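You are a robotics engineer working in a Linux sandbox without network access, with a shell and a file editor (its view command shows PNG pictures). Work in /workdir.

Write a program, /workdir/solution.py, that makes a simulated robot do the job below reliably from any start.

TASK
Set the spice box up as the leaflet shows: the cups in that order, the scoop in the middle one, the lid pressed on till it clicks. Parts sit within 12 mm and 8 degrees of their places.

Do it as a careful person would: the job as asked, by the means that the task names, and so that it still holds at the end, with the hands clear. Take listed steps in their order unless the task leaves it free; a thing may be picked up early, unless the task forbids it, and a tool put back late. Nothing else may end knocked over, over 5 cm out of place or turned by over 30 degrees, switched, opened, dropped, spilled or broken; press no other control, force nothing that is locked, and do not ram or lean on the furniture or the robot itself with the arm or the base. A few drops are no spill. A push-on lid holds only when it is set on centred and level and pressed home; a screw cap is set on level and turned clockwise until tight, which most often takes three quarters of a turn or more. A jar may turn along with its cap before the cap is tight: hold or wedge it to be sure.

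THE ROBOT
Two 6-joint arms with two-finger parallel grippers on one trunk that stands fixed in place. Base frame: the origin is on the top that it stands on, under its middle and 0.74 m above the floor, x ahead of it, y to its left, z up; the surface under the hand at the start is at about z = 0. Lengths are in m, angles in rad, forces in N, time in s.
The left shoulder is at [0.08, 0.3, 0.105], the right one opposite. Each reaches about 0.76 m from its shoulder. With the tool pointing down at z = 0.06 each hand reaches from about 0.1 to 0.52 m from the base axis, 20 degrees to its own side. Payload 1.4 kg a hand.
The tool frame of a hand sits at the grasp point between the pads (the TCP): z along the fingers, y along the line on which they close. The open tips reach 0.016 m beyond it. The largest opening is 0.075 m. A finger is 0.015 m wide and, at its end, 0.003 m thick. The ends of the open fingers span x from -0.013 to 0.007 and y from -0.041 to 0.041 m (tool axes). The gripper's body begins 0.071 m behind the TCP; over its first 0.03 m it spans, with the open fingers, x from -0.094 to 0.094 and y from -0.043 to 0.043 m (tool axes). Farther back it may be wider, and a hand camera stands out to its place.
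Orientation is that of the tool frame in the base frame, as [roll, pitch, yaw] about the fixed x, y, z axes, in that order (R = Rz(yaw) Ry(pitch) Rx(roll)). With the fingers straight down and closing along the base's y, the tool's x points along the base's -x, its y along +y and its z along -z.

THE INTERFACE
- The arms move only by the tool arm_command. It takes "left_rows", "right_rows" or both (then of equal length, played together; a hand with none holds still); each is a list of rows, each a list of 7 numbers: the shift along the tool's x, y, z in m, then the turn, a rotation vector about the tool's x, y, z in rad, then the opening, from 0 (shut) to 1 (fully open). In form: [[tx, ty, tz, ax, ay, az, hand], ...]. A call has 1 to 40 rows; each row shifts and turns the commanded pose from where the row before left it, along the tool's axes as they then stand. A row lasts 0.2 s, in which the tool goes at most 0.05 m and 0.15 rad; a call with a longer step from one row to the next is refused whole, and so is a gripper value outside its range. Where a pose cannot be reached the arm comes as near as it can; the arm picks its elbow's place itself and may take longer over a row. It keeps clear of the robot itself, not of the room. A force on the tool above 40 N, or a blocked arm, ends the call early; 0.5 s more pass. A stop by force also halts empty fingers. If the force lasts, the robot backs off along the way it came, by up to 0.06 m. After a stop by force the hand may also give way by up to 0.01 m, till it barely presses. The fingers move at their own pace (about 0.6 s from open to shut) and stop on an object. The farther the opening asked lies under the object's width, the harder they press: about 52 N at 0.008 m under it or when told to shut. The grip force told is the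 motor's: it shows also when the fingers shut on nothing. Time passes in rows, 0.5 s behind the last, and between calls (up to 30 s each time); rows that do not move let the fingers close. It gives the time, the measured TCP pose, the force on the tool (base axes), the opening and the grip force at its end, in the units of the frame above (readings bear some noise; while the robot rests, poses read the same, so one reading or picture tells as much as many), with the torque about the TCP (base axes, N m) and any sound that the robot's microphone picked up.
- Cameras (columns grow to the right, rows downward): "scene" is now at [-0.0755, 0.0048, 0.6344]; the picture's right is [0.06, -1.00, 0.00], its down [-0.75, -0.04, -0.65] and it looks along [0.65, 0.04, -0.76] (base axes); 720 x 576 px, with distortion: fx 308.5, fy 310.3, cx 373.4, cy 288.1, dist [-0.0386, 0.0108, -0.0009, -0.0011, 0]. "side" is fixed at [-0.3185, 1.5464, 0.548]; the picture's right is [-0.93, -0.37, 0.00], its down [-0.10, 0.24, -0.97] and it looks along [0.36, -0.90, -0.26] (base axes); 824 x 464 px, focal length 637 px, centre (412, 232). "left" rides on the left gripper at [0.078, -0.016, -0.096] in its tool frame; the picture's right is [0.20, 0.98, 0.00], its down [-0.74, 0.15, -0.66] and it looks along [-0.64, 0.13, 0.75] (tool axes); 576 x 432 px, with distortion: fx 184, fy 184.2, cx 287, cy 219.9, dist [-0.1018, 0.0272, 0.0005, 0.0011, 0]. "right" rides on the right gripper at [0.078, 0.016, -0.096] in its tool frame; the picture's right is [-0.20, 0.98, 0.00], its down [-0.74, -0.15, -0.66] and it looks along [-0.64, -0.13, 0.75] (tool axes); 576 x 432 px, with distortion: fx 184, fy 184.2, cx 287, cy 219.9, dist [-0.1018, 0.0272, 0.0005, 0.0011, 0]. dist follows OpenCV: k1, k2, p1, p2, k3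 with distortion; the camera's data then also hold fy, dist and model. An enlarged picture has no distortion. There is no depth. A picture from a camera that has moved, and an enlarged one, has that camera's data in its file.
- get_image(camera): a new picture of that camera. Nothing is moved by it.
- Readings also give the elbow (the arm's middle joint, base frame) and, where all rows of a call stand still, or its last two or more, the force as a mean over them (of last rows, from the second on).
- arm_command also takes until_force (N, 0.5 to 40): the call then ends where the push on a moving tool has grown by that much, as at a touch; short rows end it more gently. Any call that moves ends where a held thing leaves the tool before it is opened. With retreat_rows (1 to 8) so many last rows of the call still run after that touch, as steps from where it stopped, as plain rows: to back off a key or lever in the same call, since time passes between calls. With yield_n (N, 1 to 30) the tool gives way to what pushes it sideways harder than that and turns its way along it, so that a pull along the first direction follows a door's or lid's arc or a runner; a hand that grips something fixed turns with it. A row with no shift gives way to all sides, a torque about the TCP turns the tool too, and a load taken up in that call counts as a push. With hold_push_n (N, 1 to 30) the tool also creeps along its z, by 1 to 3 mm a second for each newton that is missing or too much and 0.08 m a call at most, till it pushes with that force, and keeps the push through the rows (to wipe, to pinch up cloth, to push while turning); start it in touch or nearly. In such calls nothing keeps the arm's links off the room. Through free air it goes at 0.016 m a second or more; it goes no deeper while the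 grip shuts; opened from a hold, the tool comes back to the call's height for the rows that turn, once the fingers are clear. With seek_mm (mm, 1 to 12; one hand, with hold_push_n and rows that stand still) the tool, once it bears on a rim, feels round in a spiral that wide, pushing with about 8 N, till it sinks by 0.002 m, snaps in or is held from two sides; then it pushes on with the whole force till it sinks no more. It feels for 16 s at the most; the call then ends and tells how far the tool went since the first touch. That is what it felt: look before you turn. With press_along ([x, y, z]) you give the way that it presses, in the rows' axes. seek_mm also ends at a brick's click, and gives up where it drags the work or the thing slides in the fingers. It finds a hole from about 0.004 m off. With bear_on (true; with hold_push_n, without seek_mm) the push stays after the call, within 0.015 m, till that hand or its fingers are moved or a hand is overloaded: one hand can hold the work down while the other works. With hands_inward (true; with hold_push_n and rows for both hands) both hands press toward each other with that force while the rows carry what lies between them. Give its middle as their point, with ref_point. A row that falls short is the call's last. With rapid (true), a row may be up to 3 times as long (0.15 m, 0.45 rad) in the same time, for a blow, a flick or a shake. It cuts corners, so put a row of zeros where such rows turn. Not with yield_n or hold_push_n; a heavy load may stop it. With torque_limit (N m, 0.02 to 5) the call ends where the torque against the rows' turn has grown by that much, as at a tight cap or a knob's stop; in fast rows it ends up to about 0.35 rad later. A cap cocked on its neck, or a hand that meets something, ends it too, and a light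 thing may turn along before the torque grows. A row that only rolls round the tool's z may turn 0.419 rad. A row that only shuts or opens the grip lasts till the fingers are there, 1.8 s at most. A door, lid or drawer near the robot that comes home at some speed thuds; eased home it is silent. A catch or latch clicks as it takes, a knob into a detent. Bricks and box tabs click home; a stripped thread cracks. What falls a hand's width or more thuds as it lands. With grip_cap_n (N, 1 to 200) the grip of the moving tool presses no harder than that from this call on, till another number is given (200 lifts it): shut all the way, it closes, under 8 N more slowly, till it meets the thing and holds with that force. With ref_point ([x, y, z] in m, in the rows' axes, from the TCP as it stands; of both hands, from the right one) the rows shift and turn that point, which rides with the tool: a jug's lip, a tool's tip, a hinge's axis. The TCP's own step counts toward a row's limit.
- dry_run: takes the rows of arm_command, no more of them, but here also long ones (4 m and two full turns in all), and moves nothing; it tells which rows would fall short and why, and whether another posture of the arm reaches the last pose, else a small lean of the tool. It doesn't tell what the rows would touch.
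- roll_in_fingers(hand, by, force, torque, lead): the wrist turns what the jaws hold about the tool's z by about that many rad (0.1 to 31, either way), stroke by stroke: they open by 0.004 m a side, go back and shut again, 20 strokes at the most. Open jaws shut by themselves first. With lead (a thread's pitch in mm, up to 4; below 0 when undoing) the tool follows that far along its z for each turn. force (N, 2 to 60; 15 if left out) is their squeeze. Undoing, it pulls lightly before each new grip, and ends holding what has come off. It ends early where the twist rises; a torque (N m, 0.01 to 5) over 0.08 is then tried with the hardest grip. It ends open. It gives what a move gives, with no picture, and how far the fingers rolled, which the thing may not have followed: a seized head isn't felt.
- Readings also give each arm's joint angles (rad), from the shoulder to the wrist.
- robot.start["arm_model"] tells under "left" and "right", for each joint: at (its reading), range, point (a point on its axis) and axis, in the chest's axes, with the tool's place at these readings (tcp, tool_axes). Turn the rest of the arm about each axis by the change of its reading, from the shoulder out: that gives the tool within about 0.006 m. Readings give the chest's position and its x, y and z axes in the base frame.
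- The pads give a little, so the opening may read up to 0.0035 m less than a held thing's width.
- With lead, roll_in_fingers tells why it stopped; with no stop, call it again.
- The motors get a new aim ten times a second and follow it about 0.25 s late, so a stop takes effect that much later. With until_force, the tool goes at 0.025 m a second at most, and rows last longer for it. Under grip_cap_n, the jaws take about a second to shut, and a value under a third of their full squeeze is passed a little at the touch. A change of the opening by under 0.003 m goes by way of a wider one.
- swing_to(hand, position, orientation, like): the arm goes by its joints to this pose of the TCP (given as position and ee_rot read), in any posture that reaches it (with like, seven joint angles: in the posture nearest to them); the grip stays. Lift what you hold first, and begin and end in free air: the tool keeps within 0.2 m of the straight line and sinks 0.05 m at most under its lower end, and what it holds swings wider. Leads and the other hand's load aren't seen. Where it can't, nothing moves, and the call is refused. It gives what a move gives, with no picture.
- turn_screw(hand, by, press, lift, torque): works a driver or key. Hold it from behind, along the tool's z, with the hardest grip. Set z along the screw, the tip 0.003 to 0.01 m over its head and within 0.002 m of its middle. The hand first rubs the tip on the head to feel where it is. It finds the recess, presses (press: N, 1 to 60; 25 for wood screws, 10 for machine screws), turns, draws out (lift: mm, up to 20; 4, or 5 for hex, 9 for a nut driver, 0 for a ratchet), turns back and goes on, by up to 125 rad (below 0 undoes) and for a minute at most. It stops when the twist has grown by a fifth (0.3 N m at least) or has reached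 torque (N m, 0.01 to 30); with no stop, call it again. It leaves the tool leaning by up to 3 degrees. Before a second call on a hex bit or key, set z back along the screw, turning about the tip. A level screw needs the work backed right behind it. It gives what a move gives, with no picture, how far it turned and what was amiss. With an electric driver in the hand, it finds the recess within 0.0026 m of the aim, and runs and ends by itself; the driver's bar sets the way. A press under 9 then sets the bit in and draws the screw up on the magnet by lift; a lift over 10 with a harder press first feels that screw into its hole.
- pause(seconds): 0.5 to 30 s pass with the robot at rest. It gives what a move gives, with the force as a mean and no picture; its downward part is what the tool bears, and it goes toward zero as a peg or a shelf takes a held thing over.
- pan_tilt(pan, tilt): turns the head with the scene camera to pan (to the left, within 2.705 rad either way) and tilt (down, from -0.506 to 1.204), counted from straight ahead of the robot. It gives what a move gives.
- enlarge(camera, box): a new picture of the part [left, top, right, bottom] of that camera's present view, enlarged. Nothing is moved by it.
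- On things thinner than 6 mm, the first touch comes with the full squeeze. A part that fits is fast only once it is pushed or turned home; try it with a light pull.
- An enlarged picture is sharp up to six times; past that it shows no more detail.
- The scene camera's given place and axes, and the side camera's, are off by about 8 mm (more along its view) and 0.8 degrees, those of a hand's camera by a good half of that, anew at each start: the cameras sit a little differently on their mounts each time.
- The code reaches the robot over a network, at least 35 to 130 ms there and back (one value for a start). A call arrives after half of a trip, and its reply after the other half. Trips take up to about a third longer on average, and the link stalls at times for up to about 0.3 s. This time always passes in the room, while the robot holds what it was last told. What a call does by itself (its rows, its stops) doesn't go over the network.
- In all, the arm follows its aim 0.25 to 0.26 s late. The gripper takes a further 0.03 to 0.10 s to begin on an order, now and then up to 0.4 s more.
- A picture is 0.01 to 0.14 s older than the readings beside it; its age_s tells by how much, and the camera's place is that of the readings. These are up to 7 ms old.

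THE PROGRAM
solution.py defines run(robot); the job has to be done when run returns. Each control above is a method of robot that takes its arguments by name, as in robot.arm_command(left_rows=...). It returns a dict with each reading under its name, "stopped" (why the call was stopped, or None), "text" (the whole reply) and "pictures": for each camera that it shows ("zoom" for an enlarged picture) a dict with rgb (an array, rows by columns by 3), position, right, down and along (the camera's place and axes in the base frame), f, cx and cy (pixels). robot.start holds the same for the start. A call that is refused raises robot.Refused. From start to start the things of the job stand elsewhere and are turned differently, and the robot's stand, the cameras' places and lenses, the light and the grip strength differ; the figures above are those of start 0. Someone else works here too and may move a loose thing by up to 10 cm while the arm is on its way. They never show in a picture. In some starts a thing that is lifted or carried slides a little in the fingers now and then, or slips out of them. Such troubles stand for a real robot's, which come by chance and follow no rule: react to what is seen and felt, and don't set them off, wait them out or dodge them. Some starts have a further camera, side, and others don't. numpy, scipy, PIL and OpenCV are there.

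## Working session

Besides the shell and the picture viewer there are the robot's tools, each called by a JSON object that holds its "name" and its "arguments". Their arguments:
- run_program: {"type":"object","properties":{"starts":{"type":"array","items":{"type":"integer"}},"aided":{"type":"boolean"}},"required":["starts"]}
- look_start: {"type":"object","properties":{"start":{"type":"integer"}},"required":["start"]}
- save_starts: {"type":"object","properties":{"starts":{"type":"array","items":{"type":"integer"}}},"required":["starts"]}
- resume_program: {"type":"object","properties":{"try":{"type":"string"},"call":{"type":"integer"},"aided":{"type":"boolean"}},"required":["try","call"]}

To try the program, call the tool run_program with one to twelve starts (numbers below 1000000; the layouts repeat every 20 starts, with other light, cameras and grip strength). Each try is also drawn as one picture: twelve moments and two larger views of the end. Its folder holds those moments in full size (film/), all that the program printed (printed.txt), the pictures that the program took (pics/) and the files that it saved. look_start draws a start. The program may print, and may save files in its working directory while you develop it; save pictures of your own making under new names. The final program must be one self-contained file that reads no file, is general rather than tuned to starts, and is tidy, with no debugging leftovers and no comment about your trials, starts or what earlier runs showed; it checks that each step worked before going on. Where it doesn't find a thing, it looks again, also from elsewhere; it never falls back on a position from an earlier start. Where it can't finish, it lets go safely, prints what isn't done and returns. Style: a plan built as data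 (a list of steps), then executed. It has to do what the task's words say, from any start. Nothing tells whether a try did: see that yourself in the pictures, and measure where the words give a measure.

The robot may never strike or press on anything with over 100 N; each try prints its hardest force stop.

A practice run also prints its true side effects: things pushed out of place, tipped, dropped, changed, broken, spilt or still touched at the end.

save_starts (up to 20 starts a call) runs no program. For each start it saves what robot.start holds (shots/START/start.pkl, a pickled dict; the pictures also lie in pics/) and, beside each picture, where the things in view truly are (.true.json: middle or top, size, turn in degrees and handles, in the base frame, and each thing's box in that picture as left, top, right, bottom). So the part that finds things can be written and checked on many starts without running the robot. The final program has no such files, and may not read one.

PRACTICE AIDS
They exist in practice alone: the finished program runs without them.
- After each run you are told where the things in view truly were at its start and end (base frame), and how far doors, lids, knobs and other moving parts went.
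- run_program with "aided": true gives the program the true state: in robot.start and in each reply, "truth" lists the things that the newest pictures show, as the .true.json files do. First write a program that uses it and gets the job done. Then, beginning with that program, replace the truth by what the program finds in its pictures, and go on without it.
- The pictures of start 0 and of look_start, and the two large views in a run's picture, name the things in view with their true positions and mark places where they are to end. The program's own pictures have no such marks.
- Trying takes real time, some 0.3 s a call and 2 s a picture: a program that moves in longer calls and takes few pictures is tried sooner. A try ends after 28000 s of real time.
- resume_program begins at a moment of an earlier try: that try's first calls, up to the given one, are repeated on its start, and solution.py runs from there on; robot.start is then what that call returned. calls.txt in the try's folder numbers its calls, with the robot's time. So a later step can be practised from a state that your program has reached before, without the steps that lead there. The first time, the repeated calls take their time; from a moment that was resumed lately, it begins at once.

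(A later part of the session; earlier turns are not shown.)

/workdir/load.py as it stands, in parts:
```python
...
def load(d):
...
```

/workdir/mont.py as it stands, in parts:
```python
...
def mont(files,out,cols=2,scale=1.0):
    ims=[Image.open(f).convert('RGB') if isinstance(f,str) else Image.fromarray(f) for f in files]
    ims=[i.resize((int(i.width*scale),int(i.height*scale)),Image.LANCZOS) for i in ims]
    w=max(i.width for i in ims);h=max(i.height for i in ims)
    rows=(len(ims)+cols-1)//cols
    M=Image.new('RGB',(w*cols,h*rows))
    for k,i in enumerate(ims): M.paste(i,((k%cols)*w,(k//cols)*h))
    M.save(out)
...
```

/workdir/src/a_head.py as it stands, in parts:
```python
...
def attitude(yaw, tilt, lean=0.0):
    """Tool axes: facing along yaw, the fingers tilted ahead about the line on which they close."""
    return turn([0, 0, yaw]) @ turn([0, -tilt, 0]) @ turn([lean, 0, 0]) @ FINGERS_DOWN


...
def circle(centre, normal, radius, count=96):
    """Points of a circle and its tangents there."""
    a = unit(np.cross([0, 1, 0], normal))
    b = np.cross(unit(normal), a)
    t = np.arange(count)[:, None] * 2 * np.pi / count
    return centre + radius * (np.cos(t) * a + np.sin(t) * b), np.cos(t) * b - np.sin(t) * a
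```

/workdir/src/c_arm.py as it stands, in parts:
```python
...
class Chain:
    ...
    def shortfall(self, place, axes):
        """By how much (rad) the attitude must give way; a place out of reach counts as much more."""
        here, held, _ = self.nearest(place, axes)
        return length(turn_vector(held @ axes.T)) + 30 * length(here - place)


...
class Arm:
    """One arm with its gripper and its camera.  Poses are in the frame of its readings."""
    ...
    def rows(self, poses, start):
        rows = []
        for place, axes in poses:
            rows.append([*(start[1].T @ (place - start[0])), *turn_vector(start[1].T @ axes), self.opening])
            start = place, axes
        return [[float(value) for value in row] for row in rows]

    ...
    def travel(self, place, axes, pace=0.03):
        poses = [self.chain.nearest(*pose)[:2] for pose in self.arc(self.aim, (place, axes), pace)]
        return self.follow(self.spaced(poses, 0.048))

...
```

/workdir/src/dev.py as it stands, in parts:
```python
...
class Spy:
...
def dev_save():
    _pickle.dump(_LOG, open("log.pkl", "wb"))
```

```bash
cd /workdir && ls && wc -l src/* && cat src/a_head.py src/b_view.py
```

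```text
kin.py
lib.py
lib0.py
load.py
mont.py
pics
runs
shots
solution.py
src
start0
t1.py
t2.py
t3.py
t4.py
vis.py
   85 src/a_head.py
  160 src/b_view.py
  210 src/c_arm.py
   32 src/dev.py
   20 src/x_collect.py
  507 total
"""Sets up the spice box as its leaflet shows: seven cups, the scoop, the lid.

The head camera finds the things.  Every grip and every placing is then steered
with the hand's camera, which measures the rims of cups and tin against the
fingertips, so that the errors of the arm's own readings drop out.
"""
import itertools

import cv2
import numpy as np
from scipy.optimize import linear_sum_assignment
from scipy.spatial.transform import Rotation

UP = np.array([0.0, 0.0, 1.0])
FINGERS_DOWN = np.diag([-1.0, 1.0, -1.0])


class Trouble(Exception):
    """A step did not work out."""


# ---------------------------------------------------------------- geometry

def turn(vector):
    return cv2.Rodrigues(np.asarray(vector, float))[0]


def turn_vector(matrix):
    return Rotation.from_matrix(matrix).as_rotvec()


def unit(vector):
    vector = np.asarray(vector, float)
    return vector / np.maximum(np.linalg.norm(vector, axis=-1, keepdims=True), 1e-12)


def length(vector):
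    return float(np.linalg.norm(vector))


def wrap(angle):
    return (angle + np.pi) % (2 * np.pi) - np.pi


def heading(angle):
    return np.array([np.cos(angle), np.sin(angle), 0.0])


def bearing(vector):
    return float(np.arctan2(vector[1], vector[0]))


def at_height(point, z):
    return np.array([point[0], point[1], z])


def proper(matrix):
    u, _, vt = np.linalg.svd(matrix)
    return u @ vt


def align(a, b):
    """The least turn that takes direction a to direction b."""
    a, b = unit(a), unit(b)
    axis = np.cross(a, b)
    return turn(unit(axis) * np.arctan2(length(axis), a @ b))


def attitude(yaw, tilt, lean=0.0):
    """Tool axes: facing along yaw, the fingers tilted ahead about the line on which they close."""
    return turn([0, 0, yaw]) @ turn([0, -tilt, 0]) @ turn([lean, 0, 0]) @ FINGERS_DOWN


def attitude_angles(axes):
    yaw, pitch, lean = Rotation.from_matrix(axes @ FINGERS_DOWN).as_euler("ZYX")
    return yaw, -pitch, lean


def circle(centre, normal, radius, count=96):
    """Points of a circle and its tangents there."""
    a = unit(np.cross([0, 1, 0], normal))
    b = np.cross(unit(normal), a)
    t = np.arange(count)[:, None] * 2 * np.pi / count
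    return centre + radius * (np.cos(t) * a + np.sin(t) * b), np.cos(t) * b - np.sin(t) * a


# ---------------------------------------------------------------- pictures

class View:
    """A picture with its camera's model; place and axes may be given in any frame."""

    def __init__(self, picture, place=None, axes=None):
        self.image = np.asarray(picture["rgb"], np.float32)
        self.size = np.array(self.image.shape[1::-1])
        self.focal = np.array([picture["f"], picture.get("fy", picture["f"])], float)
        self.middle = np.array([picture["cx"], picture["cy"]], float) - 0.5
        self.bend = np.array(picture.get("dist", np.zeros(5)), float)
        self.place = np.array(picture["position"], float) if place is None else place
        given = np.column_stack([picture["right"], picture["down"], picture["along"]])
        self.axes = proper(given) if axes is None else axes
        self.whiteness = self.image.min(axis=2)

    def _distortion(self, q):
        k1, k2, p1, p2, _ = self.bend
        x, y = q[..., 0], q[..., 1]
        r = np.minimum(x * x + y * y, 9.0)
        shift = np.stack([2 * p1 * x * y + p2 * (r + 2 * x * x), p1 * (r + 2 * y * y) + 2 * p2 * x * y], -1)
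        return (1 + k1 * r + k2 * r * r)[..., None], shift

    def pixel(self, points):
        local = (points - self.place) @ self.axes
        q = local[..., :2] / np.maximum(local[..., 2:], 1e-3)
        gain, shift = self._distortion(q)
        return (q * gain + shift) * self.focal + self.middle

    def ray(self, pixels):
        q = seen = (np.asarray(pixels, float) - self.middle) / self.focal
        for _ in range(15):
            gain, shift = self._distortion(q)
            q = (seen - shift) / gain
        return unit(np.concatenate([q, np.ones_like(q[..., :1])], -1)) @ self.axes.T

    def on_level(self, pixels, z):
        rays = self.ray(pixels)
        return self.place + rays * (z - self.place[2]) / rays[..., 2:]

    def shows(self, pixels, margin=2):
        return np.all((pixels >= margin) & (pixels <= self.size - 1 - margin), -1)

    def scale(self, point):
        """Pixels to the metre at a point."""
        across = unit(np.cross(point - self.place, self.axes[:, 1]))
        return 1e3 * length(self.pixel(point + 1e-3 * across) - self.pixel(point))

    def outline(self, points, tangents):
        """Pixels of a curve and the picture's normals to it."""
        pixels = self.pixel(points)
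        t = unit(self.pixel(points + 1e-4 * tangents) - pixels)
        return pixels, np.stack([-t[..., 1], t[..., 0]], -1)


def sample(image, pixels):
    pixels = np.asarray(pixels, np.float32)
    if pixels.ndim == 2:
        return sample(image, pixels[None])[0]
    return cv2.remap(image, pixels[..., 0], pixels[..., 1], cv2.INTER_LINEAR, borderMode=cv2.BORDER_REPLICATE)


def blur(image, sigma):
    return cv2.GaussianBlur(image, (0, 0), max(sigma, 0.5))


class Ridges:
    """Responds to thin bright lines, as metal rims show."""

    def __init__(self, view, width):
        self.width = width
        self.image = blur(view.whiteness, 0.25 * width)

    def __call__(self, pixels, normals, slack=1.0):
        side = slack * self.width * normals
        beside = np.maximum(sample(self.image, pixels + side), sample(self.image, pixels - side))
        return sample(self.image, pixels) - beside


class Steps:
    """Responds to edges at which a one-channel image rises along the normal."""

    def __init__(self, image, width):
        self.width = width
        self.image = blur(image, 0.3 * width)

    def __call__(self, pixels, normals, slack=1.0):
        side = 0.5 * slack * self.width * normals
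        return sample(self.image, pixels + side) - sample(self.image, pixels - side)


def best_shift(detector, pixels, normals, reach):
    """The shift within reach (pixels) that lays a curve best on the detector's marks, and its score."""
    pace = max(1.0, 0.6 * detector.width, reach / 40)
    ticks = np.arange(-int(reach / pace), int(reach / pace) + 1) * pace
    shifts = np.stack(np.meshgrid(ticks, ticks), -1).reshape(-1, 1, 2)
    scores = np.clip(detector(shifts + pixels, normals, 1.4), 0, 20).mean(1)
    return shifts[np.argmax(scores), 0], scores.max()


def nearest_marks(detector, pixels, normals, reach):
    """For each point of a curve: how far along the normal the best mark lies, and its strength."""
    pace = max(0.25, detector.width / 8)
    ticks = np.arange(-int(reach / pace) - 1, int(reach / pace) + 2) * pace
    response = detector(pixels[:, None] + ticks[:, None] * normals[:, None], normals[:, None])
    best = np.argmax((response * (1 - 0.4 * (ticks / reach) ** 2))[:, 1:-1], 1) + 1
    rows = np.arange(len(best))
    a, b, c = (response[rows, best + k] for k in (-1, 0, 1))
    return ticks[best] + pace * np.clip((a - c) / (2 * np.minimum(a - 2 * b + c, -1e-6)), -0.5, 0.5), b


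def fit_curve(view, detector, model, guess, spread, prior=None, reaches=(3, 2, 1, 1)):
    """Fits model(x) -> (points, tangents) to a picture.  Gives x and which points were seen."""
    x, spread = np.array(guess, float), np.array(spread, float)
    prior = x.copy() if prior is None else np.array(prior, float)
    for reach in np.multiply(reaches, detector.width):
        pixels, normals = view.outline(*model(x))
        offsets, strength = nearest_marks(detector, pixels, normals, reach)
        marks = pixels + offsets[:, None] * normals
        trust = np.clip((strength - 4) / 20, 0, 1) * view.shows(marks)
        for stage in range(6):
            pixels = view.pixel(model(x)[0])
            miss = ((marks - pixels) * normals).sum(1)
            slopes = np.stack([((view.pixel(model(x + 1e-3 * d)[0]) - pixels) * normals).sum(1) * 1e3
                               for d in np.diag(spread)], 1)
            cut = max(reach * (0.8 - 0.1 * stage), 0.4 * detector.width)
            weights = trust * np.maximum(1 - (miss / cut) ** 2, 0) ** 2 * 4 / cut ** 2
            normal = slopes.T @ (slopes * weights[:, None]) + np.eye(len(x))
            x = x + spread * np.linalg.solve(normal, slopes.T @ (weights * miss) - (x - prior) / spread)
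    return x, (trust > 0.2) & (np.abs(miss) < 0.4 * detector.width)


class Ring:
    """A rim as measured: its centre, its normal and the share of it that was seen."""

    def __init__(self, centre, normal=UP, seen=0.0):
        self.centre, self.normal, self.seen = np.array(centre, float), unit(normal), seen


def find_ring(view, guess, radius, search=0.02, slant=0.08, depth=0.12, detector=None):
    """Looks for a rim within search (m) of the guess, slant (rad) of its normal and depth (a share) of its distance."""
    scale = view.scale(guess.centre)
    detector = detector or Ridges(view, max(1.8, 0.0016 * scale))
    frame, sight = align(UP, guess.normal), guess.centre - view.place
    slants = (-slant, 0, slant) if slant > 0.04 else (0,)
    depths = 1 + np.linspace(-depth, depth, 2 * int(round(depth / 0.05)) + 1) if depth > 0.025 else (1,)
    trials = []
    for far, a, b in itertools.product(depths, slants, slants):
        centre = view.place + far * sight
        curve = view.outline(*circle(centre, frame @ [a, b, 1], radius, 48))
        shift, score = best_shift(detector, *curve, search * scale)
        trials.append((score, np.r_[view.place + view.ray(view.pixel(centre) + shift) * far * length(sight), a, b]))
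    rings = []
    for _, start in sorted(trials, key=lambda t: -t[0])[:3]:
        x, seen = fit_curve(view, detector, lambda x: circle(x[:3], frame @ [x[3], x[4], 1], radius),
                            start, [0.02] * 3 + [slant] * 2, prior=np.r_[start[:3], 0, 0])
        rings.append(Ring(x[:3], frame @ [x[3], x[4], 1], seen.mean()))
    return max(rings, key=lambda ring: ring.seen)
```

```bash
cd /workdir && cat src/c_arm.py src/dev.py src/x_collect.py load.py lib.py mont.py
```

```text
# ---------------------------------------------------------------- the arms

class Chain:
    """The kinematics of one arm."""
    JOINTS = [0, 1, 3, 4, 5, 6]

    def __init__(self, model, chest):
        self.home = np.array(model["at"])[self.JOINTS]
        self.limits = np.array(model["range"])[self.JOINTS] + [0.025, -0.025]
        self.limits[2, 0] = 0.45
        self.points = np.array(model["point"])[self.JOINTS] + chest
        self.spins = unit(np.array(model["axis"])[self.JOINTS])
        self.tool = np.array(model["tcp"]) + chest, proper(np.array(model["tool_axes"]).T)
        self.foot = at_height(self.points[0], 0.0)

    def forward(self, joints):
        axes, shift = np.eye(3), np.zeros(3)
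        spins, points = np.empty((6, 3)), np.empty((6, 3))
        for i in range(6):
            spins[i], points[i] = axes @ self.spins[i], axes @ self.points[i] + shift
            step = turn(spins[i] * (joints[i] - self.home[i]))
            axes, shift = step @ axes, step @ (shift - points[i]) + points[i]
        place = axes @ self.tool[0] + shift
        return place, axes @ self.tool[1], np.vstack([np.cross(spins, place - points).T, spins.T])

    def nearest(self, place, axes):
        """The nearest pose that the arm reaches, and its joints; the attitude gives way before the place."""
        azimuth = bearing(place - self.foot)
        joints = self.home.copy()
        joints[0] = azimuth * self.spins[0, 2]
        joints[5] = wrap(attitude_angles(axes)[0] - azimuth) * self.spins[5, 2]
        joints = np.clip(joints, *self.limits.T)
        weights = np.array([1, 1, 1, 0.02, 0.02, 0.02])
        for _ in range(40):
            here, held, slopes = self.forward(joints)
            miss = np.r_[place - here, cv2.Rodrigues(axes @ held.T)[0].ravel()] * weights
            slopes = slopes * weights[:, None]
            for _ in range(3):
                step = np.linalg.solve(slopes.T @ slopes + 2e-6 * np.eye(6), slopes.T @ miss)
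                stuck = np.abs(np.clip(joints + step, *self.limits.T) - joints) < 1e-9
                if not slopes[:, stuck].any():
                    break
                slopes[:, stuck] = 0
            if np.abs(step).max() < 2e-4:
                break
            joints = np.clip(joints + step * min(1, 0.4 / np.abs(step).max()), *self.limits.T)
        return here, held, joints

    def shortfall(self, place, axes):
        """By how much (rad) the attitude must give way; a place out of reach counts as much more."""
        here, held, _ = self.nearest(place, axes)
        return length(turn_vector(held @ axes.T)) + 30 * length(here - place)


def finger_edges(gap):
    """The outer edges and tips of both fingers, on the camera's side, in tool axes."""
    lines = [([7, 1.9, 14.5], [7, 5.9, -9.2], 12), ([7, 5.9, -10.2], [7, 16.0, -35], 10), ([7, 0.2, 16], [7, 1.0, 16], 4)]
    points, tangents = [], []
    for side, (a, b, count) in itertools.product((-1, 1), lines):
        points.append((np.linspace(a, b, count) * 1e-3 + [0, gap / 2, 0]) * [1, side, 1])
        tangents.append(np.tile(unit(np.subtract(b, a)) * [side, 1, side], (count, 1)))
    return np.vstack(points), np.vstack(tangents)


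class Arm:
    """One arm with its gripper and its camera.  Poses are in the frame of its readings."""
    FULL_GAP = 0.075

    def __init__(self, robot, side):
        self.robot, self.side, self.reading = robot, side, robot.start
        self.chain = Chain(robot.start["arm_model"][side], np.array(robot.start["chest position"]))
        self.aim = self.pose
        self.opening = 1.0
        self.lens = robot.start["pictures"][side]
        seen = View(self.lens)
        self.eye = self.pose[1].T @ (seen.place - self.pose[0]), self.pose[1].T @ seen.axes

    @property
    def pose(self):
        angles = self.reading[self.side + "_ee_rot"]
        return np.array(self.reading[self.side + "_position"]), Rotation.from_euler("xyz", angles).as_matrix()

    @property
    def gap(self):
        return self.reading[self.side + "_grip_width"]

    @property
    def force(self):
        return np.array(self.reading.get(self.side + "_mean force", self.reading[self.side + "_ft_force"]))

    def rows(self, poses, start):
        rows = []
        for place, axes in poses:
            rows.append([*(start[1].T @ (place - start[0])), *turn_vector(start[1].T @ axes), self.opening])
            start = place, axes
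        return [[float(value) for value in row] for row in rows]

    def command(self, rows, **options):
        self.reading = self.robot.arm_command(**{self.side + "_rows": rows}, **options)
        return self.reading["stopped"]

    def follow(self, poses, **options):
        """Moves through the poses, one to a row.  Gives the reason if it was stopped."""
        stopped = None
        for first in range(0, len(poses), 40):
            batch = poses[first:first + 40]
            stopped = self.command(self.rows(batch, self.aim), **options)
            self.aim = batch[-1]
            if stopped or length(self.aim[0] - self.pose[0]) > 0.025:
                self.aim = self.pose
                break
        return stopped

    def spaced(self, poses, pace):
        """The same way from the present aim, in steps that a row can take."""
        steps, last = [], self.aim
        for place, axes in poses:
            swing = turn_vector(axes @ last[1].T)
            count = int(max(length(place - last[0]) / pace, length(swing) / 0.14)) + 1
            steps += [(last[0] + (place - last[0]) * k / count, turn(swing * k / count) @ last[1])
                      for k in range(1, count + 1)]
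            last = place, axes
        return steps

    def straight(self, place, axes, pace=0.02, **options):
        return self.follow(self.spaced([self.chain.nearest(place, axes)[:2]], pace), **options)

    def shift(self, vector, pace=0.02, **options):
        return self.straight(self.aim[0] + vector, self.aim[1], pace, **options)

    def arc(self, start, end, pace=0.03):
        """Poses from start to end that swing round the arm's foot and keep the hand's tilt steady."""
        def polar(place, axes):
            out = place - self.chain.foot
            yaw, tilt, lean = attitude_angles(axes)
            return np.array([bearing(out), length(out[:2]), out[2], wrap(yaw - bearing(out)), tilt, lean])
        a, b = polar(*start), polar(*end)
        change = b - a
        way = length([change[0] * max(a[1], b[1]), change[1], change[2]])
        count = int(max(way / pace, length([change[0] + change[3], change[4], change[5]]) / 0.12)) + 1
        return [(self.chain.foot + heading(azimuth) * radius + z * UP, attitude(azimuth + roll, tilt, lean))
                for azimuth, radius, z, roll, tilt, lean in np.linspace(a, b, count + 1)[1:]]

    def travel(self, place, axes, pace=0.03):
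        poses = [self.chain.nearest(*pose)[:2] for pose in self.arc(self.aim, (place, axes), pace)]
        return self.follow(self.spaced(poses, 0.048))

    def settle(self, place, axes, within=0.001, tries=4):
        """Corrects the aim until the readings show the pose."""
        for _ in range(tries):
            miss, swing = place - self.pose[0], turn_vector(axes @ self.pose[1].T)
            if length(miss) < within and length(swing) < 0.012:
                break
            gain = 0.7 if length(miss) < 0.006 else 0.9
            stopped = self.straight(self.aim[0] + gain * miss, turn(gain * swing) @ self.aim[1])
            if stopped:
                return stopped
        return None

    def set_gap(self, gap, **options):
        self.opening = float(np.clip(gap / self.FULL_GAP, 0, 1))
        self.command([[0, 0, 0, 0, 0, 0, self.opening]], **options)

    def look(self, box=None):
        """A picture from the hand, or an enlarged part of it, placed in the frame of the readings."""
        if box is None:
            picture = self.robot.get_image(camera=self.side)["pictures"][self.side]
        else:
            picture = self.robot.enlarge(camera=self.side, box=box)["pictures"]["zoom"]
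        return self.placed(picture)

    def placed(self, picture):
        place, axes = self.pose
        return View(picture, place + axes @ self.eye[0], axes @ self.eye[1])

    def calibrate(self):
        """Finds where the camera sits against the fingers, from their outline open and shut."""
        views, edges = [], []
        box = box_around(self.placed(self.lens), self.pose[0] + finger_edges(self.FULL_GAP)[0] @ self.pose[1].T, 14)
        for gap in (0.0, self.FULL_GAP):
            self.set_gap(gap)
            views.append(self.look(box))
            edges.append(finger_edges(self.gap))
        view = views[1]
        view.place, view.axes = self.eye
        detector = Steps(np.linalg.norm(view.image - views[0].image, axis=2), 3.0)
        points, tangents = (np.vstack(part) for part in zip(*edges))
        trials = []
        for far in np.arange(-0.015, 0.0151, 0.003):
            along = far * unit(-view.place)
            shift, score = best_shift(detector, *view.outline(points + along, tangents), 45)
            moved = view.place + view.ray(view.pixel(along) + shift) * length(along - view.place)
            trials.append((score, np.r_[moved, 0, 0, 0]))
        x, seen = fit_curve(view, detector, lambda x: (points @ turn(x[3:]).T + x[:3], tangents),
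                            max(trials, key=lambda t: t[0])[1], [0.01] * 3 + [0.005] * 3)
        if seen.mean() > 0.6:
            self.eye = turn(-x[3:]) @ (self.eye[0] - x[:3]), turn(-x[3:]) @ self.eye[1]
        log("calibrate", self.side, x * 1000, seen.mean())
        return seen.mean() > 0.6


def box_around(view, points, margin):
    """A box in the picture, of the picture's own shape, that holds the points."""
    pixels = view.pixel(points)
    low, high = pixels.min(0) - margin, pixels.max(0) + margin
    size = view.size * min(max((high - low) / view.size), 1.0)
    corner = np.clip((low + high - size) / 2, 0, view.size - size)
    return [int(value) for value in (*corner, *(corner + size))]


import pickle as _pickle, time as _time
np.set_printoptions(precision=4, suppress=True, linewidth=200)
_LOG = []
_STATE = {"truth": {}, "n": 0, "t": 0}
def log(*a):
    print("[%d %.0fs]" % (_STATE["n"], _STATE["t"]), *[(np.round(x, 4) if isinstance(x, (np.ndarray, float)) else x) for x in a], flush=True)
class Spy:
    def __init__(s, robot):
        s.r = robot; s.start = robot.start; s.Refused = robot.Refused
        _STATE["truth"] = {t["name"]: t for t in robot.start.get("truth", [])}
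        _LOG.append(("start", {}, s.slim(robot.start)))
    def slim(s, r):
        r = dict(r)
        r["pictures"] = {c: dict(p, rgb=None) for c, p in r.get("pictures", {}).items()}
        return r
    def __getattr__(s, name):
        def call(**kw):
            _STATE["n"] += 1
            r = getattr(s.r, name)(**kw)
            _STATE["t"] = r.get("t", _STATE["t"])
            for t in r.get("truth", []): _STATE["truth"][t["name"]] = t
            _LOG.append((name, kw, s.slim(r)))
            if r.get("stopped"): log("STOPPED", r["stopped"])
            for k in r:
                if "sound" in k or "hear" in k: log("SOUND", k, r[k])
            return r
        return call
def truth(name):
    return _STATE["truth"].get(name)
def dev_save():
    _pickle.dump(_LOG, open("log.pkl", "wb"))
def run(robot):
    robot = Spy(robot)
    try:
        arms = {s: Arm(robot, s) for s in ("left", "right")}
        for a in arms.values():
            a.calibrate()
        for a, sg in ((arms["left"], 1), (arms["right"], -1)):
            a.travel(a.chain.foot + [0.28, 0, 0.2], attitude(0, 0.35))
            az = sg * 1.9
            a.travel(a.chain.foot + heading(az) * 0.28 + [0, 0, 0.2], attitude(az, 0.35))
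            log(a.pose[0], a.aim[0], a.reading[a.side + "_joint angles"])
        v = View(robot.get_image(camera="scene")["pictures"]["scene"])
        for u0 in (0, 216, 432):
            for v0 in (110, 290):
                robot.enlarge(camera="scene", box=[u0, v0, u0 + 288, v0 + 230])
        for name, r in (("round spice tin", 0.1), ("spice tin lid", 0.1), ("spice scoop", 0.035)):
            c = np.array(truth(name)["centre"])
            robot.enlarge(camera="scene", box=box_around(v, circle(c, UP, r)[0], 6))
    finally:
        dev_save()
import pickle,glob,os,re,numpy as np
from PIL import Image
from mont import mont
def load(d):
    L=pickle.load(open(d+'/log.pkl','rb'))
    files=sorted((f for f in glob.glob(d+'/pics/*.png') if not os.path.basename(f).startswith('000_')),key=lambda f:int(os.path.basename(f).split('_')[0]))
    k=0; pics={}
    for c,p in L[0][2]['pictures'].items():
        if os.path.exists(f'{d}/pics/000_{c}.png'): p['rgb']=np.array(Image.open(f'{d}/pics/000_{c}.png').convert('RGB'))
    for i,(n,kw,r) in enumerate(L):
        if i==0: continue
        for c,p in r['pictures'].items():
            if k<len(files): pics[i]=Lazy(p,files[k]); k+=1
    return L,pics
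class Lazy(dict):
    def __init__(s,p,f): super().__init__(p); s.file=f
    def __getitem__(s,k):
        if k=='rgb': return np.array(Image.open(s.file).convert('RGB'))
        return super().__getitem__(k)
def tr(L,i=0):
    T={}
    for e in L[:i+1]:
        for t in e[2].get('truth',[]): T[t['name']]=t
    return T
import glob
for _f in sorted(glob.glob('/workdir/src/[a-h]_*.py')): exec(compile(open(_f).read(),_f,'exec'))
np.set_printoptions(precision=4, suppress=True, linewidth=200)
def log(*a): print(*[(np.round(x, 4) if isinstance(x, (np.ndarray, float)) else x) for x in a])
from load import *
import sys
from PIL import Image
def mont(files,out,cols=2,scale=1.0):
    ims=[Image.open(f).convert('RGB') if isinstance(f,str) else Image.fromarray(f) for f in files]
    ims=[i.resize((int(i.width*scale),int(i.height*scale)),Image.LANCZOS) for i in ims]
    w=max(i.width for i in ims);h=max(i.height for i in ims)
    rows=(len(ims)+cols-1)//cols
    M=Image.new('RGB',(w*cols,h*rows))
    for k,i in enumerate(ims): M.paste(i,((k%cols)*w,(k//cols)*h))
    M.save(out)
if __name__=='__main__':
    mont(sys.argv[4:],sys.argv[1],int(sys.argv[2]),float(sys.argv[3]))
```

View /workdir/start0/pics/000_scene.png

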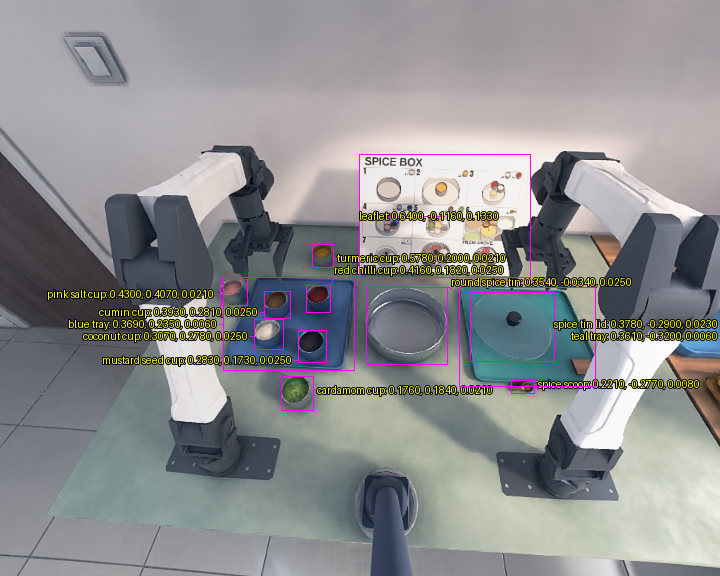

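```bash
cd /workdir && ls runs runs/007_start0 runs/007_start0/pics && python3 -c "
import json
d=json.load(open('shots/0/pics/000_scene.true.json'))
print(type(d))
for t in (d if isinstance(d,list) else d.get('things',d)): print(t)
" && python3 -c "
from load import *
L,p=load('runs/007_start0')
print(L[9][2].keys()); print(L[9][2]['text'])
"
```

```text
runs:
002_start5
003_start5
004_start5
005_start5
006_start5
007_start0
007_start1
007_start10
007_start2
007_start3
007_start4
007_start6
007_start7
007_start8
007_start9

runs/007_start0:
calls.txt
film
film.png
log.pkl
pics
printed.txt
solution.py

runs/007_start0/pics:
000_left.json
000_left.png
000_right.json
000_right.png
000_scene.json
000_scene.png
000_side.json
000_side.png
002_zoom.json
002_zoom.png
004_zoom.json
004_zoom.png
006_zoom.json
006_zoom.png
009_zoom.json
009_zoom.png
016_scene.json
016_scene.png
017_zoom.json
017_zoom.png
018_zoom.json
018_zoom.png
019_zoom.json
019_zoom.png
020_zoom.json
020_zoom.png
021_zoom.json
021_zoom.png
022_zoom.json
022_zoom.png
023_zoom.json
023_zoom.png
024_zoom.json
024_zoom.png
025_zoom.json
025_zoom.png
<class 'dict'>
{'name': 'round spice tin', 'centre': [0.354, -0.034, 0.025], 'size': [0.184, 0.184, 0.05], 'yaw': -4.0, 'tilt': 0, 'foot_top_z': [0.0, 0.05], 'box': [366, 287, 447, 364]}
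{'name': 'turmeric cup', 'centre': [0.578, 0.2, 0.021], 'size': [0.057, 0.055, 0.042], 'yaw': -34.0, 'tilt': 0, 'foot_top_z': [0.0, 0.042], 'box': [312, 244, 333, 267]}
{'name': 'red chilli cup', 'centre': [0.416, 0.182, 0.025], 'size': [0.057, 0.055, 0.042], 'yaw': 29.0, 'tilt': 0, 'foot_top_z': [0.004, 0.046], 'box': [306, 285, 330, 312]}
{'name': 'coconut cup', 'centre': [0.307, 0.278, 0.025], 'size': [0.057, 0.055, 0.042], 'yaw': -102.0, 'tilt': 0, 'foot_top_z': [0.004, 0.046], 'box': [254, 319, 283, 349]}
{'name': 'mustard seed cup', 'centre': [0.283, 0.173, 0.025], 'size': [0.057, 0.055, 0.042], 'yaw': 108.0, 'tilt': 0, 'foot_top_z': [0.004, 0.046], 'box': [298, 330, 326, 362]}
{'name': 'pink salt cup', 'centre': [0.43, 0.407, 0.021], 'size': [0.057, 0.055, 0.042], 'yaw': -5.0, 'tilt': 0, 'foot_top_z': [0.0, 0.042], 'box': [220, 279, 247, 305]}
{'name': 'cardamom cup', 'centre': [0.176, 0.184, 0.021], 'size': [0.057, 0.055, 0.042], 'yaw': 138.0, 'tilt': 0, 'foot_top_z': [0.0, 0.042], 'box': [281, 376, 313, 410]}
{'name': 'cumin cup', 'centre': [0.393, 0.281, 0.025], 'size': [0.057, 0.055, 0.042], 'yaw': 33.0, 'tilt': 0, 'foot_top_z': [0.004, 0.046], 'box': [264, 291, 290, 318]}
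{'name': 'spice scoop', 'centre': [0.221, -0.277, 0.008], 'size': [0.044, 0.023, 0.012], 'yaw': 94.0, 'tilt': 57, 'foot_top_z': [-0.011, 0.026], 'box': [511, 380, 534, 393]}
{'name': 'spice tin lid', 'centre': [0.378, -0.29, 0.023], 'size': [0.193, 0.193, 0.037], 'yaw': -89.0, 'tilt': 0, 'foot_top_z': [0.004, 0.041], 'box': [470, 292, 554, 361]}
{'name': 'teal tray', 'centre': [0.361, -0.32, 0.006], 'size': [0.28, 0.26, 0.012], 'yaw': -89.0, 'tilt': 0, 'foot_top_z': [0.0, 0.012], 'box': [459, 287, 595, 386]}
{'name': 'blue tray', 'centre': [0.369, 0.235, 0.006], 'size': [0.27, 0.26, 0.012], 'yaw': -90.0, 'tilt': 0, 'foot_top_z': [0.0, 0.012], 'box': [223, 277, 354, 370]}
{'name': 'leaflet', 'centre': [0.64, -0.116, 0.133], 'size': [0.42, 0.193, 0.265], 'yaw': -90.0, 'tilt': 0, 'foot_top_z': [0.0, 0.265], 'box': [359, 154, 530, 277]}
{'name': 'tea masala tin', 'centre': [0.429, 0.342, -0.281], 'size': [0.056, 0.056, 0.07], 'yaw': -96.0, 'tilt': 0, 'foot_top_z': [-0.316, -0.246]}
{'name': 'sev box', 'centre': [0.326, 0.342, -0.293], 'size': [0.045, 0.08, 0.045], 'yaw': -87.0, 'tilt': 0, 'foot_top_z': [-0.316, -0.271]}
{'name': 'pickle jar', 'centre': [0.429, 0.438, -0.28], 'size': [0.052, 0.052, 0.072], 'yaw': -82.0, 'tilt': 0, 'foot_top_z': [-0.316, -0.244]}
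dict_keys(['stopped', 'text', 't', 'left_position', 'left_ee_rot', 'left_ft_force', 'left_torque', 'left_grip_width', 'left_gripper_force', 'left_joint angles', 'left_elbow', 'right_position', 'right_ee_rot', 'right_ft_force', 'right_torque', 'right_grip_width', 'right_gripper_force', 'right_joint angles', 'right_elbow', "left joints allow a turn about the tool's z of", 'chest position', 'chest axes', 'head pan, tilt', 'truth', 'pictures'])
t: 7.5
left_position: [0.34, 0.2996, 0.1997]
left_ee_rot: [-3.138, 0.344, 3.142]
left_ft_force: [2.3, 0.1, 2.1]
left_torque: [0.01, 0.03, -0.01]
left_grip_width: 0.0747
left_gripper_force: 0.1
left_joint angles: [0.0, -0.08, 0.0, 1.599, 1.279, 1.567, 0.0]
left_elbow: [0.0582, 0.3015, 0.368]
right_position: [0.3969, -0.2968, 0.1311]
right_ee_rot: [3.138, -0.003, 3.138]
right_ft_force: [0.5, -1.2, 0.2]
right_torque: [0.01, -0.02, -0.01]
right_grip_width: 0.0746
right_gripper_force: 0.1
right_joint angles: [0.005, 0.433, 0.0, 1.271, 1.442, 1.567, 0.009]
right_elbow: [0.1901, -0.2953, 0.3464]
left joints allow a turn about the tool's z of: [2.094, -2.094]
chest position: [-0.0001, -0.0001, 0.105]
chest axes: [[1.0, 0.0, 0.0], [0.0, 1.0, 0.0], [0.0, 0.0, 1.0]]
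head pan, tilt: [0.056, 0.857]
```

```bash
cd /workdir && cat > plan_plot.py <<'E'
import json,numpy as np,cv2
from mont import mont
def things(s):
    d=json.load(open(f'/workdir/shots/{s}/pics/000_scene.true.json'))
    T={t['name']:t for t in d['things']} if 'things' in d else None
    for c in ('left','right','side'):
        try:
            for t in json.load(open(f'/workdir/shots/{s}/pics/000_{c}.true.json'))['things']: T.setdefault(t['name'],t)
        except FileNotFoundError: pass
    return T
S=270
def P(p): return (int(200-p[1]*S),int(215-p[0]*S))
def draw(s):
    T=things(s); im=np.full((240,400,3),255,np.uint8)
    for n,t in T.items():
        c=np.array(t['centre'])
        if c[2]<-0.05: continue
        if 'cup' in n or 'tin' in n.split()[-2:]:
            cv2.circle(im,P(c),int(t['size'][1]/2*S),(0,0,0) if 'lid' not in n else (0,160,0),1,cv2.LINE_AA)
            if 'cup' in n: cv2.putText(im,n[:2],(P(c)[0]-6,P(c)[1]+3),0,0.3,(200,0,0))
        else:
            a=np.radians(t['yaw']); R=np.array([[np.cos(a),-np.sin(a)],[np.sin(a),np.cos(a)]])
            pts=[P(c[:2]+R@(np.array(k)*t['size'][:2]/2)) for k in ((1,1),(1,-1),(-1,-1),(-1,1))]
            cv2.polylines(im,[np.array(pts)],True,(0,0,200) if 'scoop' not in n else (230,120,0),1,cv2.LINE_AA)
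    for y in (.3,-.3): cv2.circle(im,P((.06,y)),10,(90,90,90),-1); cv2.circle(im,P((.06,y)),int(.5*S),(220,220,220),1)
    cv2.putText(im,str(s),(5,18),0,0.6,(0,0,0)); cv2.rectangle(im,(0,0),(399,239),(0,0,0))
    return im
if __name__=='__main__':
    mont([draw(s) for s in range(20)],'pics/layouts.png',4,1.0)
    print([ (things(s)['round spice tin']['yaw'],things(s)['leaflet']['yaw']) for s in range(20)])
    print([things(s)['spice scoop']['yaw'] if 'spice scoop' in things(s) else None for s in range(20)])
E
python3 plan_plot.py
```

```text
[(-4.0, -90.0), (-97.0, -90.0), (-88.0, -92.0), (9.0, -91.0), (-96.0, -90.0), (-87.0, -90.0), (-176.0, -91.0), (-95.0, -91.0), (-90.0, -92.0), (178.0, -90.0), (-93.0, -88.0), (-170.0, -90.0), (-92.0, -91.0), (-90.0, -92.0), (176.0, -91.0), (8.0, -93.0), (-102.0, -90.0), (-99.0, -90.0), (-173.0, -92.0), (171.0, -90.0)]
[94.0, 52.0, 8.0, 155.0, -110.0, -126.0, 82.0, 93.0, -179.0, 105.0, 165.0, -91.0, -29.0, 47.0, -63.0, -65.0, 37.0, -178.0, 83.0, -118.0]
```

View /workdir/pics/layouts.png

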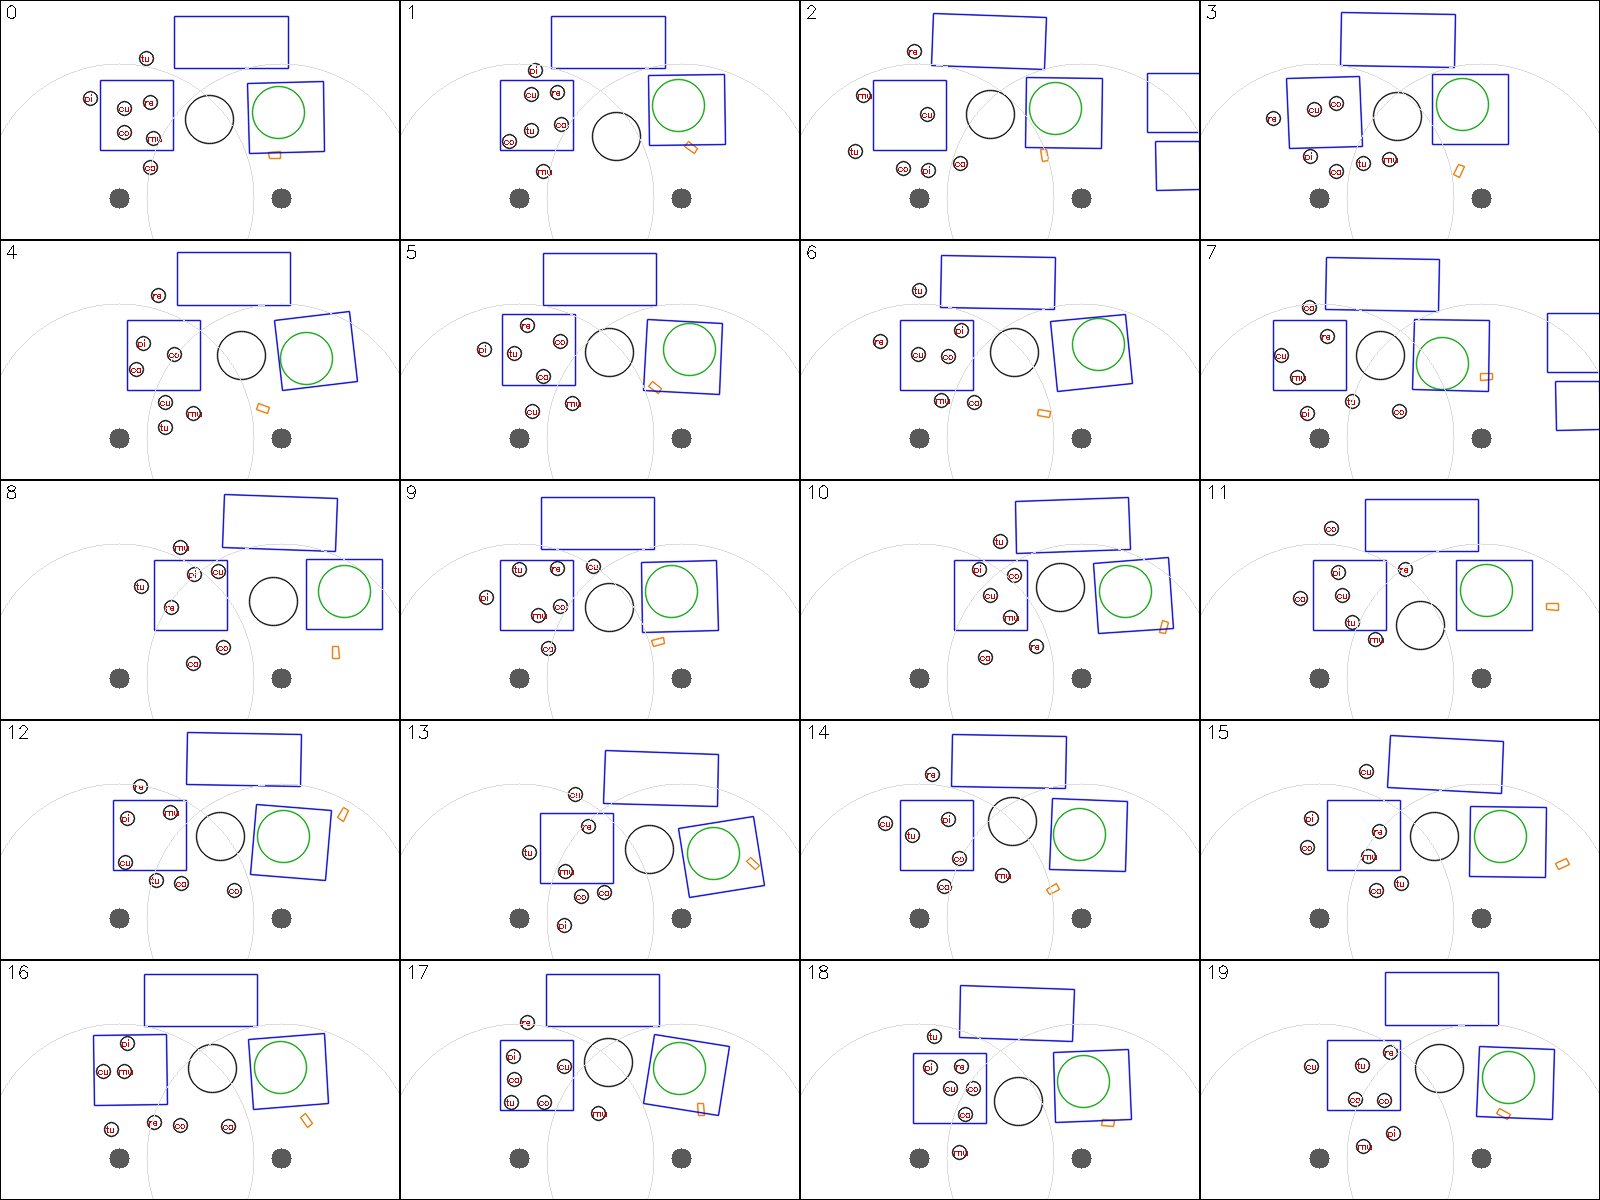

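```bash
cd /workdir && cat > src/x_probe.py <<'E'
def run(robot):
    robot = Spy(robot)
    try:
        a = Arm(robot, "left")
        a.travel(a.chain.foot + [0.22, 0, 0.12], attitude(0, 0.0))
        first = True
        for r in (0.07, 0.09, 0.10, 0.11, 0.13, 0.15):
            for tilt in (-0.35, -0.17, 0.0, 0.17):
                out = []
                for roll in (0, 0.8, 1.57, -1.57):
                    R = attitude(roll, tilt)
                    poses = [(a.chain.foot + [0.2, 0, 0.12], R), (a.chain.foot + [r, 0, 0.12], R), (a.chain.foot + [r, 0, 0.035], R)]
                    d = robot.dry_run(left_rows=a.rows(poses, a.aim))
                    if first: print(d.keys(), d["text"][:600]); first = False
                    out.append("%.2f %s" % (a.chain.shortfall(*poses[-1]), d["text"].split("\n")[0][:170]))
                print(r, tilt, *out, sep="\n   ")
    finally:
        dev_save()
E
cat src/a_head.py src/b_view.py src/c_arm.py src/dev.py src/x_probe.py > solution.py
```

```text
(no output)
```

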